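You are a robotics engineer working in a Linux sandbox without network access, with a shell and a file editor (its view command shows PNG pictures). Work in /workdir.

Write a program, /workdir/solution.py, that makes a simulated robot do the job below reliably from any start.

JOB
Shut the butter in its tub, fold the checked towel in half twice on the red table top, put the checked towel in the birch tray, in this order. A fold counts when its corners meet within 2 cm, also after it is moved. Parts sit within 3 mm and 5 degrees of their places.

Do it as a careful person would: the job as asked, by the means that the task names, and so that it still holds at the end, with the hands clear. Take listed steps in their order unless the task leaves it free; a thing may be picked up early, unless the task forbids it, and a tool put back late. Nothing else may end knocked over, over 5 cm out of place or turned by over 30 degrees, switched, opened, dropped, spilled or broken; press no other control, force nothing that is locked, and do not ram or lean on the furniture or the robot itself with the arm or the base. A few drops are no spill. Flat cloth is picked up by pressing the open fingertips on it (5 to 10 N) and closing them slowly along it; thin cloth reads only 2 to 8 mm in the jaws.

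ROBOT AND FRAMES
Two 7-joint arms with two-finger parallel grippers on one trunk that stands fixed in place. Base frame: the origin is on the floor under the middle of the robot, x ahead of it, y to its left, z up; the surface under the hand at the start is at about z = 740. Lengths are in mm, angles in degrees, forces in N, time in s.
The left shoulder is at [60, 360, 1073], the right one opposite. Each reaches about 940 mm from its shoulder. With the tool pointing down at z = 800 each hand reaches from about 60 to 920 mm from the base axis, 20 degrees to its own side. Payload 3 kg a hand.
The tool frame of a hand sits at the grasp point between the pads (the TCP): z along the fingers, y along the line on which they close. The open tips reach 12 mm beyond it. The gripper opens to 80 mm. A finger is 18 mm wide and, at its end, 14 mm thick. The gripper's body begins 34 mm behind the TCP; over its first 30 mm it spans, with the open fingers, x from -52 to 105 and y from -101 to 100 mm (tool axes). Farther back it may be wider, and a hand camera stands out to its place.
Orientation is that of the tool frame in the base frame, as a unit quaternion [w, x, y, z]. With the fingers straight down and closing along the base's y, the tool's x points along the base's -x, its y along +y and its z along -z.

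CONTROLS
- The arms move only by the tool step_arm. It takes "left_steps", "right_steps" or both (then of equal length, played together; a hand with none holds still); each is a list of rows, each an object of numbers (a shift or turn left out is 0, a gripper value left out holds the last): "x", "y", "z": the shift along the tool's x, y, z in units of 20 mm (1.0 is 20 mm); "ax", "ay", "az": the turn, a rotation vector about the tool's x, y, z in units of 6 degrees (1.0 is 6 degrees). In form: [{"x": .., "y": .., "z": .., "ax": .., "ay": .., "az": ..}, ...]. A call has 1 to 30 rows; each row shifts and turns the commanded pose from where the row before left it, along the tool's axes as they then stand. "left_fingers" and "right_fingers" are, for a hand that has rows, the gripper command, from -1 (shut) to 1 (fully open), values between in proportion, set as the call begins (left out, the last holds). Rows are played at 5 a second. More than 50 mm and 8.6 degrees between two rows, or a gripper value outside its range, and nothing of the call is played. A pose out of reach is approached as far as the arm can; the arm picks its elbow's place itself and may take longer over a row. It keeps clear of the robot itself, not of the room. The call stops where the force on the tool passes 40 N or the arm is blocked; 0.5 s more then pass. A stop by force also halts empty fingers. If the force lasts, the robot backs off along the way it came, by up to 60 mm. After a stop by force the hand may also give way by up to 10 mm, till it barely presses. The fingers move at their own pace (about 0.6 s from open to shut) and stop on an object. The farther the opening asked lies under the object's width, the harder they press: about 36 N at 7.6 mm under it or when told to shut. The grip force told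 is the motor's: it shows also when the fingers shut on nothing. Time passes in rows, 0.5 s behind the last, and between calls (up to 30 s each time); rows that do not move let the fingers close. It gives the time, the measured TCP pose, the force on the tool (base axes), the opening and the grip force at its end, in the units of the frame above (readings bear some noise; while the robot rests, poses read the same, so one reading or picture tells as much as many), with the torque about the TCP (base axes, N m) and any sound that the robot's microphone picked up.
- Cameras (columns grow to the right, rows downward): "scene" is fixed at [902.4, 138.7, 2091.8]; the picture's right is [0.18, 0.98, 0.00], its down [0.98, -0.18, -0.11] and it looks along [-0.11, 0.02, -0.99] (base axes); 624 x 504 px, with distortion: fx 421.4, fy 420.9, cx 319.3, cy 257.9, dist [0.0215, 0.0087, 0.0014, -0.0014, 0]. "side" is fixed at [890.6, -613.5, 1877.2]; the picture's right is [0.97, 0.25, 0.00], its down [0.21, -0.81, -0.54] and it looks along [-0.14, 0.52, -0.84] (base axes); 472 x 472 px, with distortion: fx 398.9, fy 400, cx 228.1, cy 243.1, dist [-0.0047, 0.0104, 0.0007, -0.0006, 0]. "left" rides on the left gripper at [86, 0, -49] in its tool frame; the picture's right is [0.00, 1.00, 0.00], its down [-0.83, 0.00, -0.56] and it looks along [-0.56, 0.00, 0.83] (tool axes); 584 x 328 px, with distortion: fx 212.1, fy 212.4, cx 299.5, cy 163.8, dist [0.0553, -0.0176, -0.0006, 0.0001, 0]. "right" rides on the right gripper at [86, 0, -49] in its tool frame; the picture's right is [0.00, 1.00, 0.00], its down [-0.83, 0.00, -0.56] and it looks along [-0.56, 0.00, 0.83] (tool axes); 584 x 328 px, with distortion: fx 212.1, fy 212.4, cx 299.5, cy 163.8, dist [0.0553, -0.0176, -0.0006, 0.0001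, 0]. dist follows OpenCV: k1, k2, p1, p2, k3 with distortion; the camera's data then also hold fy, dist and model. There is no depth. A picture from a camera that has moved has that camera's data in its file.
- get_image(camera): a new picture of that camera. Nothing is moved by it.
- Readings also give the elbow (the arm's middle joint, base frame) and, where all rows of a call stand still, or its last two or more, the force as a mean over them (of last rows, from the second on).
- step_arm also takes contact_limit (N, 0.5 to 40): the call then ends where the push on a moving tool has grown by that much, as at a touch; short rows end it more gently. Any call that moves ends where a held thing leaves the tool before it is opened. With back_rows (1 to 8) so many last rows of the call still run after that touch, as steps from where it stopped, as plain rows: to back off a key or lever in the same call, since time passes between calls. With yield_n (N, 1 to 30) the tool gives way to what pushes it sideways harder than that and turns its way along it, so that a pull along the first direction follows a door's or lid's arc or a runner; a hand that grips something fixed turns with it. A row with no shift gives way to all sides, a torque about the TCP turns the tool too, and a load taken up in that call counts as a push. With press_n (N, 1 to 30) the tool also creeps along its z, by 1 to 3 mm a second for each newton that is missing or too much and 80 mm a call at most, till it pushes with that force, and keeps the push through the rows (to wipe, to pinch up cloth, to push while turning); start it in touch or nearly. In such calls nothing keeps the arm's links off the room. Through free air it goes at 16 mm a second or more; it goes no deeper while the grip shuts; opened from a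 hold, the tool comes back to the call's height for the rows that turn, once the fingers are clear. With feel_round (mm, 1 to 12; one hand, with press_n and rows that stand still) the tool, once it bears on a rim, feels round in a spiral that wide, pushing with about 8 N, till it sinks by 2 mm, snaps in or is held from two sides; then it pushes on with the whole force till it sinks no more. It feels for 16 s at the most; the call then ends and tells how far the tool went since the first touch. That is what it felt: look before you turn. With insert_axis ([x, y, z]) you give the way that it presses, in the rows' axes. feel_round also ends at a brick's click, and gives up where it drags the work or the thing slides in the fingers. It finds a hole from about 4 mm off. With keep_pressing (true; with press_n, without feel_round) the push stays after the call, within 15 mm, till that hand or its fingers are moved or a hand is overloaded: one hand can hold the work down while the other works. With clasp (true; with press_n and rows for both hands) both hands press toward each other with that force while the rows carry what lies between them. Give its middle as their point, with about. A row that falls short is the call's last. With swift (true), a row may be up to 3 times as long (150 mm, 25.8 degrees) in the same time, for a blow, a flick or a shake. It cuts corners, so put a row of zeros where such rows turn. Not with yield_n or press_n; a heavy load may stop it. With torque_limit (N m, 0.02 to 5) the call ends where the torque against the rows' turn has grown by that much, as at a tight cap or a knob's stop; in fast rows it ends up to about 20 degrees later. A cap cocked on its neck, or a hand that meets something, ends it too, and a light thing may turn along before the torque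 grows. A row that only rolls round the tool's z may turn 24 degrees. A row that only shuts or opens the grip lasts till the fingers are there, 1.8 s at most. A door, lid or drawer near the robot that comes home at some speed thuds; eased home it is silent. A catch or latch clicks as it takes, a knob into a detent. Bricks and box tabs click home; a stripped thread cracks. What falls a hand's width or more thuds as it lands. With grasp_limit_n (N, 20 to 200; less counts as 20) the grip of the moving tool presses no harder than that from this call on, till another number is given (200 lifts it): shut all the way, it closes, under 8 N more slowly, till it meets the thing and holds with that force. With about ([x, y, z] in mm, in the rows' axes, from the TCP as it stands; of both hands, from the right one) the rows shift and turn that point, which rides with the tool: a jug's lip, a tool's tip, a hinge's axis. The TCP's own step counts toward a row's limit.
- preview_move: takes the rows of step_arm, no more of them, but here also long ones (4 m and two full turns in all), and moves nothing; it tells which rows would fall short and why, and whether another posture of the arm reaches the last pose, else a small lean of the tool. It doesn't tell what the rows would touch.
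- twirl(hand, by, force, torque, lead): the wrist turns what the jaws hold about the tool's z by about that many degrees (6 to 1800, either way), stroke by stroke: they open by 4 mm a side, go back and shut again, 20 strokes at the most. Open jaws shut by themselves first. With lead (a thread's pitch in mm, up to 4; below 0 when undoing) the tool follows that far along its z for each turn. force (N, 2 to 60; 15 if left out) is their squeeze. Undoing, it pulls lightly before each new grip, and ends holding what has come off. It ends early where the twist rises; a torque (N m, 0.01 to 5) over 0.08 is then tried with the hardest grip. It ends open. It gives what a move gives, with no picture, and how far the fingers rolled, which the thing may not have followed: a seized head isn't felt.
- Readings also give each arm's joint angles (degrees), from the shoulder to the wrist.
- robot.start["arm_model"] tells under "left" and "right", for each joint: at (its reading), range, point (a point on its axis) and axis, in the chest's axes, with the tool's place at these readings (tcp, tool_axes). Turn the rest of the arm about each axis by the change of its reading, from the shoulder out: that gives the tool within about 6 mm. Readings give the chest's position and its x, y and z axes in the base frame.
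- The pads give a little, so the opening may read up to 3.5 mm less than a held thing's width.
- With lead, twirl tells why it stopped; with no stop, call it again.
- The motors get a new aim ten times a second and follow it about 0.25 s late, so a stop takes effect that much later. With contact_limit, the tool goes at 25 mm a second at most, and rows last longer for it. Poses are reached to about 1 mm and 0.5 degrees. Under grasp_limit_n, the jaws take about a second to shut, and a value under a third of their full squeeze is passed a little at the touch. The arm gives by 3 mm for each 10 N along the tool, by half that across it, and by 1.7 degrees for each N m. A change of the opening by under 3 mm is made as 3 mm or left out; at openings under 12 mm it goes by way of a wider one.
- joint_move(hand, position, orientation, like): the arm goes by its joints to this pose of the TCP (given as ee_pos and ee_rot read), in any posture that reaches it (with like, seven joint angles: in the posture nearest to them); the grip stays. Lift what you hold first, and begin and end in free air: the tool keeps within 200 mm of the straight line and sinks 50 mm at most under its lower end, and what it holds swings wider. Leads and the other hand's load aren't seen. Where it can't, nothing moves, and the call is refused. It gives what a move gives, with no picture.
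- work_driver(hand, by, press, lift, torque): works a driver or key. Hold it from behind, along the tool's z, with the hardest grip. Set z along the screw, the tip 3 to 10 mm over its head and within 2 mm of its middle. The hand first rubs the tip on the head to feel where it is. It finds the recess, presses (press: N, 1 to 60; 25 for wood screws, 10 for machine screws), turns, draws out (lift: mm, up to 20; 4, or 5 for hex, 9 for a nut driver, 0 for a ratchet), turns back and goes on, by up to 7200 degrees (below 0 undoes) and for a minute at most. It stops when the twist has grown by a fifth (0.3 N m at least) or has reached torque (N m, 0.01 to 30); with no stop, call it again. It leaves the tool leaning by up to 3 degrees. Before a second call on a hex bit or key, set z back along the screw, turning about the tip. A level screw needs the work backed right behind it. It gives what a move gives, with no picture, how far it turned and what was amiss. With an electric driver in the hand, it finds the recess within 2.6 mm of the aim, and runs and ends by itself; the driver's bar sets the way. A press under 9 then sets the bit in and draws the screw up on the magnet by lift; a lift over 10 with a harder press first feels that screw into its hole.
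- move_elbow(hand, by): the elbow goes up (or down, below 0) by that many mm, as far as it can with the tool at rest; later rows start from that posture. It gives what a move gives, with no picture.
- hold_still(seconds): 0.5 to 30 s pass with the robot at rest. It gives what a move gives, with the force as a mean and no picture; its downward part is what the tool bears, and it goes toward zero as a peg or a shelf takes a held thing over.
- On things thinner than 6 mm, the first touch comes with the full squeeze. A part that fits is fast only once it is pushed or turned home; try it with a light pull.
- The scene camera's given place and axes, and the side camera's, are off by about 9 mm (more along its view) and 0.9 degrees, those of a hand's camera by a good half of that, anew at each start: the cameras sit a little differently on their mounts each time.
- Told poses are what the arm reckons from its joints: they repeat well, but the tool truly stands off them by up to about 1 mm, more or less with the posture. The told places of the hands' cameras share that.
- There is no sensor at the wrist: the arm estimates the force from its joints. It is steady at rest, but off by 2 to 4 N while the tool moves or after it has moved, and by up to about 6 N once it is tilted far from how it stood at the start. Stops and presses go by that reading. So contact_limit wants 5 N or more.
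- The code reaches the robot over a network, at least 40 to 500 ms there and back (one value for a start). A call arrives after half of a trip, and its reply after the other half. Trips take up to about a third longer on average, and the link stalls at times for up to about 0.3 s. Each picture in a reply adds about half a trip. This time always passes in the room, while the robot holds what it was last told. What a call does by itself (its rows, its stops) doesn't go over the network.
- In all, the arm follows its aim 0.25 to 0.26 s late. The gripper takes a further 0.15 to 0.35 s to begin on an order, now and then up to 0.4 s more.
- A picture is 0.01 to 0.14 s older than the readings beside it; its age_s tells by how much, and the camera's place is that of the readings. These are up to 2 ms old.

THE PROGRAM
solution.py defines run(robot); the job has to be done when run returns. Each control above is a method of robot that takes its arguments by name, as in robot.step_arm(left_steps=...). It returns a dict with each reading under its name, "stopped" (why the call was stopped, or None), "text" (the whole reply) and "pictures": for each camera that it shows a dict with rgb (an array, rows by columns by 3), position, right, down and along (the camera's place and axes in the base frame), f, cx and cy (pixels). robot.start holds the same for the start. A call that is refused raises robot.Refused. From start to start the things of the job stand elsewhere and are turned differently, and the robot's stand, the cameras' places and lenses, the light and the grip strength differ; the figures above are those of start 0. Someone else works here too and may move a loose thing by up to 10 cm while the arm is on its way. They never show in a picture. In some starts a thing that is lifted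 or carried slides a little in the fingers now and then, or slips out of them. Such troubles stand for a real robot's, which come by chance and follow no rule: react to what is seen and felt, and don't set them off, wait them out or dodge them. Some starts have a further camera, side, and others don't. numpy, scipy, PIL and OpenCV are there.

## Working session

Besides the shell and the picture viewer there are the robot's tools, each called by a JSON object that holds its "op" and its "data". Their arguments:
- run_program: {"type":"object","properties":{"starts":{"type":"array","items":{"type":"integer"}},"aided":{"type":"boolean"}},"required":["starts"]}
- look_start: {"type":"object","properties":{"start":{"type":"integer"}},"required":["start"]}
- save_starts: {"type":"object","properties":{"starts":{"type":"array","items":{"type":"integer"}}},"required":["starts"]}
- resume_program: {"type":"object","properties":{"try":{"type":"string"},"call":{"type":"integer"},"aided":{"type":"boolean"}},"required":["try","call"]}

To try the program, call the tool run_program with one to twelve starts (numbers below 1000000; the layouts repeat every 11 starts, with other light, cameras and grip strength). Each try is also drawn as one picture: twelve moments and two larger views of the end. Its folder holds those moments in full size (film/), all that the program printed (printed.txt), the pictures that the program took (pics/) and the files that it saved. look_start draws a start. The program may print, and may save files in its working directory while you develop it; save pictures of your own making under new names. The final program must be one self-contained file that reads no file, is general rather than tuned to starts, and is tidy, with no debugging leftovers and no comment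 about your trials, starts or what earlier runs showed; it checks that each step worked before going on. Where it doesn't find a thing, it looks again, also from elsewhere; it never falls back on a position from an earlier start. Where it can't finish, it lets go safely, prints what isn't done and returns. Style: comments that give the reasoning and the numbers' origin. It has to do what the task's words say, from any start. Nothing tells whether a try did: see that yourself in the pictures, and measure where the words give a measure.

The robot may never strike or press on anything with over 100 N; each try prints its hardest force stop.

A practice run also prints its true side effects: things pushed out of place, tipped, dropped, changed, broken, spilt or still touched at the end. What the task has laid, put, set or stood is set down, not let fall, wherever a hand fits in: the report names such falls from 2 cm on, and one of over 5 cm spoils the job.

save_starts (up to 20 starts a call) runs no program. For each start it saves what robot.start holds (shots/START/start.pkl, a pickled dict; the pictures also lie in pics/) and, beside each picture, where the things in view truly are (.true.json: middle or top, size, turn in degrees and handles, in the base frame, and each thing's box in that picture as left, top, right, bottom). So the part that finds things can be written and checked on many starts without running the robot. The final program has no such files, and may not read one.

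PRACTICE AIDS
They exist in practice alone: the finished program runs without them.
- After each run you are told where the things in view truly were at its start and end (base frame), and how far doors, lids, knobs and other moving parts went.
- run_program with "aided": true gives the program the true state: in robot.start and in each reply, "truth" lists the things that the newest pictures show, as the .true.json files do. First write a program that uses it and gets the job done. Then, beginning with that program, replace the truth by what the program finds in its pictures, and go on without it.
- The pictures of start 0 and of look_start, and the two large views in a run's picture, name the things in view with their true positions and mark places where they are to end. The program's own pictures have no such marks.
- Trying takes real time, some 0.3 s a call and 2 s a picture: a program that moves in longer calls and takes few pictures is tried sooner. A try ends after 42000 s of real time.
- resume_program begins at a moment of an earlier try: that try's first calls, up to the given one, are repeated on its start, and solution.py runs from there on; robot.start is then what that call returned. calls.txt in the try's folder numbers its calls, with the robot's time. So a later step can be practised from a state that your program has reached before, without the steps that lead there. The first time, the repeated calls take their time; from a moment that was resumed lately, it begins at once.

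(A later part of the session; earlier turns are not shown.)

```bash
cd /workdir && sed -n 900,1250p solution.py
```

```text
            yaw = wrap(bearing(self.tub.foot - thing.foot), 180)
        return facing(yaw, lean, heading)

    def reach_round(self, shape, thing, depth, axes, opening):
        """Bring the open fingers down round a thing, and see that it is still there."""
        arms, place = self.arms, thing.foot + depth * thing.axis
        arms.settle(self.hand, (place + UP * 50, axes), opening=opening)
        if arms.lower(self.hand, place, axes):
            raise Setback(f'the fingers met something on their way down to the {shape.name}')
        # An 18 mm pad still covers the middle of a thing that stands 7 mm off. On the tub the
        # lid's edge can't be told from the hoops this close, and the grip itself has to tell.
        if not on_tub(thing):
            offset = self.in_hand(shape, depth)
            if offset is None or apart(offset, (0, 0)) > 7:
                raise Setback(f"the {shape.name} isn't between the fingers")

    def take(self, name, is_held, release):
        """Note what the hand now holds, and how to put it back where it was."""
        arms, hand = self.arms, self.hand
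        place, axes = arms.pose(hand)

        def put_back():
            arms.rise([hand], place[2] + TUB_HEIGHT)
            arms.settle(hand, (at(place, arms.tip(hand)[2]), axes))
            arms.check_load()
            arms.lower(hand, place, axes)
            release()

        arms.load = Load(name, is_held, put_back)

    def bring_over_tub(self, z, axes, body, slip):
        """Carry the held thing over the tub, following the tub if that has been moved."""
        arms, hand = self.arms, self.hand
        for _ in range(4):
            arms.settle(hand, (at(self.tub.foot, z), axes), step=25)
            arms.check_load()
            tub = self.tub_below(body)
            if tub is None or arms.lean_for(hand, tub.foot)[0] > slope(-axes[:, 2]) + 3:
                self.tub = None
                raise Setback('the tub has been moved out of sight or reach')
            # Seen past the held thing it measures less well, so a small difference is no move.
            if apart(tub.foot, self.tub.foot) < 3:
                place = at(self.tub.foot - slip(), z)
                arms.settle(hand, (place, axes))
                return place
            self.tub = tub
        raise Setback("the tub doesn't stay in its place")

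    # -- the butter

    def close_on_butter(self):
        """Close stroke by stroke up to the lightest grip that holds: 20 N would break the pat.

        The jaws travel whole millimetres, three at the least, and where they stall short of the
        opening asked they may press with those 20 N. So each stroke starts from 4 mm wider, and
        asks for 0.3 mm less travel than it will make.
        """
        arms, hand = self.arms, self.hand
        opening, gain = BUTTER_WIDTH + 0.6, 0.7
        for _ in range(12):
            arms.stay([hand], 1, opening + 4)
            wide = arms.opening(hand)
            arms.stay([hand], 3, wide - round(wide - opening) - gain)
            if arms.squeeze(hand) >= 1.1:  # twice the weight of the 50 g pat
                return
            # After a stroke that was rounded down, the next asks for the whole millimetre.
            gain = 0.7 if arms.opening(hand) < opening - 0.2 else 1.0
            opening = arms.opening(hand)
        raise Setback('the fingers found no butter')

    def holds_butter(self):
        """The grip is too light to tell by force, so the pat is looked for below the tips."""
        tip, axes = self.arms.pose(self.hand)
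        side = tip + grid((15, -8), (21, 9), 4, 0) @ axes.T - UP * 6
        free, butter = self.arms.look(self.hand)[0].sample(side, 'butter')
        return np.mean(free * butter) > 0.5

    def release_butter(self):
        """Open by 2 mm a side only, as the tub's wall is just 4 mm behind the fingers."""
        self.arms.load = None
        self.arms.stay([self.hand], 3, self.arms.opening(self.hand) + 4)
        self.arms.rise([self.hand], CLEAR, step=12)

    def butter_in_tub(self):
        """Find the tub and look into it. The pat would cover a third of its mouth."""
        self.find_tub()
        points = self.tub.foot + grid((-40, -40), (41, 41), 2.0, TUB_FLOOR + BUTTER_HEIGHT)
        inside = np.linalg.norm(points[..., :2] - self.tub.foot[:2], axis=-1) < 39
        return merged(self.arms.look(self.hand), points, 'butter')[0][inside].mean() > 0.15

    def put_butter_in_tub(self):
        arms = self.arms
        if self.butter_in_tub():
            return
        butter = self.locate(BUTTER, [6], 3)
        # Only the top 13 mm are taken, as the fingers grow too thick for the tub farther back.
        depth = BUTTER_HEIGHT - 13
        axes = self.grip_axes(butter)
        self.reach_round(BUTTER, butter, depth, axes, BUTTER_WIDTH + 18)
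        self.close_on_butter()
        self.take('butter', self.holds_butter, self.release_butter)

        z = TUB_HEIGHT + 10 + depth
        arms.rise([self.hand], z, step=15)
        arms.check_load()
        place = self.bring_over_tub(z, axes, (25, -depth - 3, 14), lambda: 0)
        # It is let go 1.5 mm over the floor, because a push from above breaks it too.
        if arms.lower(self.hand, at(place, TUB_FLOOR + 1.5 + depth), axes):
            if arms.tip(self.hand)[2] > TUB_FLOOR + 12 + depth:
                raise Setback('the butter met something on its way into the tub')
        self.release_butter()
        if not self.butter_in_tub():
            raise Setback("the butter isn't in the tub")

    # -- the lid

    def holds_lid(self):
        return abs(self.arms.opening(self.hand) - KNOB_WIDTH) < 6

    def release_lid(self):
        self.arms.load = None
        self.arms.stay([self.hand], 2, LID_OPENING)

    def press_lid(self, lid):
        """Press the lid home on both sides of its knob. True if it then lies at its seat's height.

        Caught on the rim with one side it would read 3.5 mm more, with both 7 mm. Less can only
        come of the arm's own errors, unless the fingers missed the lid.
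        """
        arms, hand = self.arms, self.hand
        arms.settle(hand, arms.reaching(hand, lid.foot + UP * (LID_DISC + 50)), opening=LID_OPENING)
        if arms.lower(hand, lid.foot + UP * (LID_DISC + 6), arms.pose(hand)[1]):
            return False
        if self.in_hand(HELD_LID, LID_DISC + 6) is None:
            raise Setback("the lid isn't under the fingers")
        arms.stay([hand], 8, press_n=15)
        height = arms.tip(hand)[2] - LID_DISC
        arms.rise([hand], CLEAR + 40)
        return -5 < height - LID_SEAT < 2

    def is_shut(self, lid):
        return abs(lid.foot[2] - LID_SEAT) < 6 and slope(lid.axis) < 7 and self.press_lid(lid)

    def find_lid(self, near=None):
        heights = [0, 25, LID_SEAT + 2]  # on the table, leaning on something, or on the tub
        return ((near is not None and self.inspect(LID, near, heights, 5))
                or self.locate(LID, heights, 5))

    def shut_tub(self):
        arms, hand = self.arms, self.hand
        lid = self.find_lid()
        if self.is_shut(lid):
            return
        if on_tub(lid):  # it lies askew, and hides the tub
            self.tub = Round(at(lid.foot, 0), UP, 0)
        elif self.tub is None:
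            self.find_tub()
            lid = self.find_lid(lid.foot)
        # The knob is taken down to 6 mm over the disc, and square to the lid if that lies askew.
        depth = LID_DISC + 6
        lid = lid if slope(lid.axis) > 4 else lid._replace(axis=UP)
        level = self.grip_axes(lid)
        self.reach_round(HELD_LID, lid, depth, swing(tilt_of(lid.axis)) @ level, LID_OPENING)
        arms.stay([hand], 4, 0)
        if not self.holds_lid():
            raise Setback("the fingers missed the lid's knob")
        self.take('lid', self.holds_lid, self.release_lid)

        z = TUB_HEIGHT + 14 + depth
        arms.rise([hand], z, step=15)
        arms.move(hand, (at(arms.tip(hand), z), level))
        place = self.bring_over_tub(z, level, (50, 4 - depth, 17 - depth),
                                    lambda: self.lid_slip(depth))
        if not arms.lower(hand, at(place, LID_SEAT + depth - 4), level):
            if not self.bears_on_tub(depth):
                raise Setback('the lid found no tub under it')
        arms.stay([hand], 5, press_n=12)
        self.release_lid()
        if not self.is_shut(self.find_lid(at(self.tub.foot, LID_SEAT))):
            raise Setback("the lid doesn't sit on the tub")

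    def bears_on_tub(self, depth):
        return self.arms.tip(self.hand)[2] > LID_SEAT + depth - 2

    def lid_slip(self, depth):
        """How far the lid has slid in the fingers; under 2 mm that can't be told from noise."""
        offset = self.in_hand(HELD_LID, depth)
        if offset is None:
            raise Setback('the lid has shifted in the fingers')
        return offset if apart(offset, (0, 0)) > 2 else 0


# ---------------------------------------------------------------------------- the towel

class Laundry:
    """Folds the towel twice and lays it in the tray, with the hand on the tray's side.

    The towel is kept as a rectangle whose angle stays with the cloth as that is turned.
    """

    def __init__(self, arms, table):
        self.arms, self.table = arms, table
        self.tray = self.carrier = self.helper = None
        self.towel = self.views = self.stray = None  # as last measured
        self.flat = None  # the open towel's size
        self.layers = 1

    # -- looking

    def find_tray(self):
        for view in overviews(self.arms):
            self.tray = find_tray([view], self.table)
            if self.tray:
                self.carrier = self.carrier or hand_for(self.tray.centre)
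                self.helper, = set(HANDS) - {self.carrier}
                return
        raise Setback("the birch tray isn't to be seen")

    def height(self):
        return 2.5 * self.layers  # a layer is under 2 mm thick, but they lie loosely

    def measure(self, views, guess, size, reach=15):
        return fit_rect(views, guess, size, self.height(), 'cloth', ['table', 'wood'], reach)

    def find_towel(self):
        """Measure the towel from both of its ends; where it hangs over, its size is known."""
        arms, towel = self.arms, self.towel
        arms.rise(HANDS, CLEAR)
        for x, y, yaw in ((0, 0, 90), (-60, 0, 45), (-60, 120, 0), (-60, -120, 0)):
            centre = towel.centre if towel else self.table.centre
            middle = np.clip(centre, (130, -200), (250, 200)) + [x, y]
            spread = max(np.ptp(corners(towel)[:, 1]) / 2 - 30, 150) if towel else 200
            arms.go({hand: [(at(middle, LOOKOUT) + [0, side * spread, 0], facing(-side * yaw))]
                     for hand, side in SIDE.items()}, opening=80)
            self.views = arms.look(*HANDS)
            rough = find_towel(self.views, self.table, towel.angle if towel else 0)
            if rough:
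                found, self.stray = self.measure(self.views, rough, (towel or rough).size)
                if found:
                    self.towel = found
                    return found
        raise Setback("the towel isn't to be seen")

    # -- sliding

    def slide(self, hands, spots, yaws, opening, centre, rotation):
        """Press on the towel and slide it till it has this centre and has turned by so much."""
        arms, towel = self.arms, self.towel

        def ways(*stages):
            """Stages are (share of the shift, share of the turn, z)."""
            return {hand: [(at(towel.centre + shifted * (centre - towel.centre), z)
                            + turn('z', turned * rotation) @ at(spot - towel.centre, 0),
                            facing(yaw + turned * rotation)) for shifted, turned, z in stages]
                    for hand, spot, yaw in zip(hands, spots, yaws)}

        if len(hands) == 1:
            park(arms, *set(HANDS) - set(hands))
        arms.go(ways((0, 0, CLEAR), (0, 0, 20)), opening)
        arms.go(ways((0, 0, 3 + self.layers)), step=10)
        # 9 N holds the cloth under the fingers while it slips on the top.
        arms.stay(hands, 5, press_n=9)
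        z = np.mean([arms.tip(hand)[2] for hand in hands])
        # A shift away from the edge is made early, so that no corner swings out over it.
        early = 0.9 if centre[0] > towel.centre[0] else 0.5
        arms.go(ways((early, 0.5, z), (1, 1, z)), step=18, turning=7.6, press_n=9)
        arms.rise(hands, CLEAR)
        self.towel = Rect(centre, towel.angle + rotation, towel.size)

    def draw(self, edge):
        """Draw the open towel by its near side to this x, which also pulls out its ridges."""
        towel = self.towel
        spots = [towel.centre + [50 - towel.size[0] / 2, SIDE[hand] * towel.size[1] / 3]
                 @ rect_axes(towel) for hand in HANDS]
        centre = np.array([edge + towel.size[0] / 2, towel.centre[1]])
        self.slide(HANDS, spots, [towel.angle - 90, towel.angle + 90], 10, centre, -towel.angle)

    def shove(self, hand, centre, rotation, yaw):
        """Slide the folded towel by its middle, the open fingers ending at this yaw."""
        self.slide([hand], [self.towel.centre], [yaw - rotation], 80, centre, rotation)

    def slide_back(self):
        """Bring a strip that hangs too far down back onto the table, where it lies flat again."""
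        towel = self.find_towel()
        if self.layers == 1:
            self.draw(12)
        else:
            shift = max(10 - corners(towel)[:, 0].min(), 0)
            self.shove(self.helper, towel.centre + [shift, 0], 0, 90 * SIDE[self.carrier])

    # -- folding

    def grip_edge(self, ways, put_back):
        """Take the strip that stands off the table by its faces; ways makes poses of (x, z).

        The strip droops, most steeply at a crease, and a finger that simply shut on it would
        stand it on edge between the jaws. So the lower finger goes in under the hem, sweeps it
        outward on the arc in which it hangs, and comes back in only when it lies level.
        """
        arms, z = self.arms, 1 + self.layers
        hands = list(ways([]))

        def move_lower_finger(opening, *points):
            to_middle = opening / 2 * toward(FLAT_LEAN)
            arms.go(ways([tuple(point + to_middle) for point in points]), opening, step=10)

        def is_held():
            # One layer reads about 2 mm and four 5 mm; a hem jammed on edge reads 10 or more.
            return all(0.7 < arms.opening(hand) < 4.5 + self.layers for hand in hands)

        arms.go(ways([(-65, 60), (-65, -10)]), opening=62)
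        try:
            move_lower_finger(62, (-7, -40), (-6, -30), (-12, -17), (-18, -3))
            move_lower_finger(40, (-14, -2))
            move_lower_finger(20, (-10, -2))
            move_lower_finger(0, (GRIP_X, z))
            arms.stay(hands, 3, 0)
            if not is_held():
                raise Setback("the fingers missed the towel's edge")
        except Setback:
            # The hands must leave outward, as the lower fingers could catch under the top.
            arms.stay(hands, 3, 76)
            arms.go(ways([(-65, z), (-65, 60)]))
            self.slide_back()
            raise
        arms.load = Load('towel', is_held, put_back)

    def lower_fold(self):
        """Give up a fold: the lifted side is let go low over the table."""
        arms = self.arms
        arms.load = None
        arms.go({hand: [(at(arms.tip(hand), 30), arms.pose(hand)[1])] for hand in HANDS})
        arms.stay(HANDS, 3, 70)

    def far_side(self, far, middle, size):
        """The middle and the angle of the line through the lying half's two far corners."""
        views, part = self.arms.look(*HANDS), size * [0.3, 1]
        guess = Rect(np.array([far - part[0] / 2, middle]), 0.0, part)
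        lying, _ = self.measure(views, guess, part, 30)
        if lying is None:
            raise Setback("the towel's far side isn't to be seen")
        left, _, _, right = cloth_corners(views, lying, self.height())
        return (left + right) / 2, bearing(left - right) - 90

    def fold(self):
        """Take the near side at both ends and lay its corners on the far ones."""
        arms, towel = self.arms, aligned(self.towel, 0)
        length, width = towel.size
        far_left, near_left, near_right, far_right = cloth_corners(self.views, towel, self.height())
        middle, skew = (near_left[1] + near_right[1]) / 2, bearing(far_left - far_right) - 90
        bite = GRIP_X + length - (far_left[0] + far_right[0]) / 2  # the cloth behind the tips
```

```bash
cd /workdir && sed -n 1250,1542p solution.py; grep -nE "open\(|truth|imwrite|pickle|np\.save|\.load" solution.py
```

```text
        bite = GRIP_X + length - (far_left[0] + far_right[0]) / 2  # the cloth behind the tips
        # Close together the wrists are splayed, to keep the grippers' bodies apart.
        spread = max(width / 2 - 30, 55)
        roll = 12 if spread < 100 else 0

        def ways(points, spread=spread):
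            """Points are (x, z), and may go on with lean, y of the middle, and turn."""
            poses = {hand: [] for hand in HANDS}
            for point in points:
                x, z, lean, y, angle = point + (FLAT_LEAN, middle, 0)[len(point) - 2:]
                axes = turn('z', angle)
                for hand, side in SIDE.items():
                    poses[hand].append(([x, y, z] + axes[:, 1] * side * spread,
                                        axes @ facing(-90 * side, lean, 0, -roll * side)))
            return poses

        arms.go(ways([(-50, 80)], max(spread, 170)), opening=76)
        self.grip_edge(ways, self.lower_fold)

        # The lift first drags the towel nearer, which stretches it and brings its far side into
        # reach. Hanging from 62 % of the fold's height it takes the line of a chain, whose pull
        # (the drag of the lying part) is the weight of about 100 mm of cloth.
        crease, height = 32.0, length / 2 - bite
        far, z = crease + length / 2, 0.62 * height
        x = far - (length - bite) + np.sqrt(z * z + 200 * z) - 100 * np.arccosh(1 + z / 100)
        arms.go(ways([(GRIP_X - 15, 20, 65), (x, z, 38), ((x + crease) / 2, 0.9 * height, 18),
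                      (crease, height, 0)]), step=25)
        arms.check_load()

        # The lying half has moved, so its far side is measured again from the top of the arc.
        (far, y), angle = self.far_side(far, middle, towel.size)
        x, twist = far - bite, angle - skew

        # The hands come down at 45 degrees, so that the top layer neither drags nor bunches. They
        # let go 12 mm up, as the bite hangs bent round the finger, and tip it forward.
        z, lean = 13 + self.layers, -8
        turning = x + 5 - z
        halfway = (crease + turning) / 2, (height + z) / 2
        arms.go(ways([(*halfway, lean, middle + 0.8 * (y - middle), 0.8 * twist),
                      (turning, z + 3, lean, y, twist), (x, z, lean, y, twist)]), step=18)
        arms.check_load()
        arms.load = None
        arms.stay(HANDS, 3, 70)
        arms.go(ways([(x + 5, 45, -4, y, twist), (x - 20, 130, 0, y, twist)]), step=25)
        self.layers *= 2
        folded = Rect(np.array([far - length / 4, y]), angle, np.array([length / 2, width]))
        self.towel = aligned(folded, self.towel.angle)

    def check_fold(self, size):
        """Layers that miss each other by 20 mm widen the outline by half of that, or all of it."""
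        excess = self.find_towel().size - size
        if np.abs(excess).max() > 20 or self.stray > 12:
            raise Failed(f'the fold came out {np.abs(excess).max():.0f} mm off')
        self.towel = self.towel._replace(size=size)

    def fold_once(self):
        if self.tray is None:
            self.find_tray()
        if self.layers == 1:
            self.find_towel()
            if self.flat is None:
                # Drawn up to the edge it lies smooth and all in view, and is measured.
                self.draw(12)
                self.flat = self.find_towel().size
            for attempt in range(5):
                self.towel = self.towel._replace(size=self.flat)
                miss = self.towel.centre[0] - self.flat[0] / 2 + OVERHANG
                if abs(miss) < 3 + attempt and abs(self.towel.angle) < 0.8 + 0.2 * attempt:
                    break
                self.draw(-OVERHANG)
                self.find_towel()
            else:
                raise Setback("the towel won't lie along the table's edge")
            self.fold()
        self.check_fold(self.flat / [2, 1])

    def fold_again(self):
        # The strip is turned end on, its open side away from the tray.
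        angle = -90 * SIDE[self.carrier]
        if self.layers == 2:
            for attempt in range(6):
                if attempt or abs(self.towel.angle) > 30:  # else it has only just been measured
                    self.towel = self.find_towel()._replace(size=self.flat / [2, 1])
                centre = np.array([self.flat[1] / 2 - OVERHANG, 0])
                rotation, miss = angle - self.towel.angle, self.towel.centre[0] - centre[0]
                if abs(rotation) < 2 + attempt / 2 and abs(miss) < 4 + attempt:
                    break
                # The long strip bends, and follows some 4 degrees short.
                rotation += 4 * np.sign(rotation) * (abs(rotation) > 1)
                self.shove(self.carrier, centre, rotation, angle)
            else:
                raise Setback("the towel won't lie end on to the table's edge")
            self.fold()
        self.check_fold(self.flat / 2)

    # -- into the tray

    def corner_grip(self):
        """Where the packet is taken, and the heading in which it then hangs from the fingers.

        At the corner where all four layers end, the jaws pin them together; taken anywhere else
        they would part as it hangs. The grip is 26 and 30 mm in from the two open sides.
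        """
        towel, side = self.towel, SIDE[self.carrier]
        outward = np.array([toward(towel.angle), toward(towel.angle + 90 * side)])
        grip = towel.centre + (towel.size / 2 - [26, 30]) @ outward
        return grip, bearing(-outward[1]) - side * SLANT

    def bring_corner_to_edge(self):
        side = SIDE[self.carrier]
        for attempt in range(6):
            self.towel = self.towel._replace(size=self.flat / 2)
            grip, heading = self.corner_grip()
            rotation = -wrap(heading)
            offset = (turn('z', rotation) @ at(self.towel.centre - grip, 0))[:2]
            if abs(rotation) > 20:
                # A wide turn is made clear of the edge, in the middle of the wrist's range.
                self.shove(self.helper, np.array([160, 20 * side]), rotation,
                           45 * side + rotation / 2)
            elif abs(rotation) > 3 + attempt or abs(grip[0] - GRIP_X) > 3 + attempt / 2:
                self.shove(self.helper, np.array([GRIP_X + offset[0], self.towel.centre[1]]),
                           rotation, 90 * side)
            else:
                return
            self.find_towel()
        raise Setback("the towel's corner won't come to the table's edge")

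    def way_down(self, place, angle):
        """The poses that lay the hanging packet on a place, with its first crease at the angle.

        Its low end is set down, and dragged by 20 mm, which keeps it from rucking. Then the hand
        comes back and down, to where the leaning gripper just clears the tray's rim.
        """
        hand, side = self.carrier, SIDE[self.carrier]
        grip, heading = self.corner_grip()
        hang = ((corners(self.towel) - grip) @ toward(heading)).max()
        hung, heading = heading, wrap(angle - side * SLANT, 180)
        end = place + turn('z', heading - hung) @ at(grip - self.towel.centre, 0)
        top = end + at((hang + 20) * toward(heading), hang + 45)
        first = max(self.arms.lean_for(hand, top, heading)[0], 8)
        return [(end + at(along * toward(heading), z), facing(heading - 90 * side, lean, heading))
                for along, z, lean in ((hang + 20, hang + 45, first), (hang + 20, hang + 6, first),
                                       (hang - 26, hang - 12, first), (55, 90, 35), (17, 53, 35),
                                       (13, 45, 35), (-9, 80, 35), (0, 150, 0))]

    def way_into_tray(self):
        """The way down into the tray, or None if that stands too far off."""
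        angle = self.tray.angle + 90 * (self.flat[0] > self.flat[1])  # long side along long side
        way = self.way_down(at(self.tray.centre, TRAY_FLOOR), angle)
        return way if slope(-way[0][1][:, 2]) < 55 else None

    def lay_down(self, way):
        arms, hand = self.arms, self.carrier
        arms.move(hand, way[0], step=30, turning=6)
        arms.move(hand, *way[1:3], step=12)
        arms.move(hand, *way[3:6], step=16)
        arms.load = None
        arms.stay([hand], 3, 50)
        arms.move(hand, *way[6:], step=20)

    def lay_on_table(self):
        park(self.arms, self.helper)
        place, side = np.array([170.0, 0, 0]), SIDE[self.carrier]
        self.lay_down(self.way_down(place, 0))
        self.towel = Rect(place[:2], 90.0 * side, self.flat / 2)

    def lift_packet(self):
        """Take the packet by its corner, and follow it as it peels off and hangs free."""
        arms, hand, side = self.arms, self.carrier, SIDE[self.carrier]
        grip, heading = self.corner_grip()
        hang = ((corners(self.towel) - grip) @ toward(heading)).max()

        def ways(points):
            """Points are (x, z), and may go on with the lean."""
            return {hand: [(np.array([x, grip[1], z]), facing(-90 * side, *(lean or [FLAT_LEAN])))
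                           for x, z, *lean in points]}

        park(arms, self.helper)
        arms.go(ways([(-50, 80)]), opening=76)
        self.grip_edge(ways, self.lay_on_table)
        arms.go(ways([(GRIP_X, 30, 55), (14, 90, 25), (hang - 94, hang - 50, 8),
                      (hang - 54, hang + 45, 8)]), step=20)

    def lay_in_tray(self):
        """Bring the packet over the tray, following that if it has been moved, and lay it in."""
        arms, side = self.arms, SIDE[self.carrier]
        for _ in range(4):
            way = self.way_into_tray()
            if way is None:
                raise Setback('the tray has been moved out of reach')
            arms.move(self.carrier, way[0], step=30, turning=6)
            arms.check_load()
            # The packet hides much of the tray, so the other hand looks on from 400 mm aside.
            place = np.array([150, self.tray.centre[1] - 400 * side, 300])
            arms.move(self.helper, (place, facing(90 * side, 20, 90 * side)), opening=80)
            seen = find_tray(arms.look(*HANDS), self.table, self.tray)
            if seen is None:
                raise Setback("the birch tray isn't to be seen")
            if np.abs(corners(seen) - corners(self.tray)).max() < 15:
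                self.lay_down(way)
                self.towel = Rect(seen.centre, seen.angle + 90, self.flat / 2)
                return
            self.tray = seen
        raise Setback("the tray doesn't stay in its place")

    def room_in_tray(self):
        """The least gap between the packet and the tray's walls; below 0 if it lies over one."""
        arms, hand = self.arms, self.carrier
        views = []
        for yaw, shift in ((0, [-100, 0]), (-90 * SIDE[hand], [-20, 50 * SIDE[hand]])):
            place = at(self.tray.centre + shift, LOOKOUT)
            arms.move(hand, arms.reaching(hand, place, yaw), opening=80)
            views += arms.look(hand)
        self.tray = find_tray(views, self.table, self.tray) or self.tray
        rough = find_towel(views, self.table, self.towel.angle)
        towel = rough and self.measure(views, rough, self.flat / 2)[0]
        if towel is None:
            raise Setback("the towel isn't to be seen")
        self.towel = towel
        return margin(self.tray, corners(towel)).min() - TRAY_WALL

    def bring_tray_in_reach(self):
        for _ in range(3):
            self.find_tray()
            if self.way_into_tray():
                return
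            hook = self.tray.centre - [TRAY_SIZE[1] / 2 - 25, 0]
            run_up = margin(self.tray, hook) - TRAY_WALL
            pull_nearer(self.arms, self.carrier, hook, TRAY_FLOOR + 8, run_up + 60)
        raise Setback('the tray stands out of reach')

    def put_in_tray(self):
        if margin(self.tray, self.towel.centre) < 0:
            self.bring_tray_in_reach()
            if margin(self.tray, corners(self.find_towel())).max() < 0:
                self.bring_corner_to_edge()
                self.lift_packet()
                self.lay_in_tray()
        # Sliding it once it touches the tray would drag the tray along.
        if self.room_in_tray() < -8:
            raise Failed('the towel lies over the rim of the tray')


# ---------------------------------------------------------------------------- the job

def let_go(arms):
    """Set down whatever is still held, and lift the hands clear."""
    def set_down():
        arms.check_load()
        if arms.load:
            arms.load.put_back()

    def open_and_rise():
        arms.load = None
        for hand in HANDS:
            # Opening by a little frees the fingers without their striking the tub's wall.
            if arms.squeeze(hand) > 0.5:
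                arms.stay([hand], 3, arms.opening(hand) + 12)
        arms.rise(HANDS, CLEAR + 40, step=15)

    for step in (set_down, open_and_rise, arms.unwind):
        try:
            step()
        except (Setback, arms.robot.Refused) as trouble:
            print(f'While letting go: {trouble}.')


def persist(arms, step):
    """Do a step, from a new look each time that it goes wrong."""
    for _ in range(TRIES):
        try:
            return step()
        except (Setback, arms.robot.Refused) as trouble:
            print(f'Setback: {trouble}.')
            let_go(arms)
    raise Failed(f'it went wrong {TRIES} times')


def run(robot):
    arms = Arms(robot)
    undone = ['put the butter in the tub', 'shut the tub', 'fold the towel once',
              'fold it again', 'put it in the tray']
    try:
        table = persist(arms, lambda: survey(arms))
        dairy, laundry = Dairy(arms, table), Laundry(arms, table)
        for step in (dairy.put_butter_in_tub, dairy.shut_tub,
                     laundry.fold_once, laundry.fold_again, laundry.put_in_tray):
            persist(arms, step)
            print(f'Done: {undone.pop(0)}.')
        persist(arms, lambda: park(arms, *HANDS))
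    except Failed as trouble:
        let_go(arms)
        print(f"Stopped, because {trouble}. Not done: {'; '.join(undone) or 'park the hands'}.")
579:        self.load = self.stuck = None
723:        if self.load and not self.load.is_held():
724:            name, self.load = self.load.name, None
928:        arms.load = Load(name, is_held, put_back)
979:        self.arms.load = None
1020:        self.arms.load = None
1225:        arms.load = Load('towel', is_held, put_back)
1230:        arms.load = None
1291:        arms.load = None
1406:        arms.load = None
1499:        if arms.load:
1500:            arms.load.put_back()
1503:        arms.load = None
```

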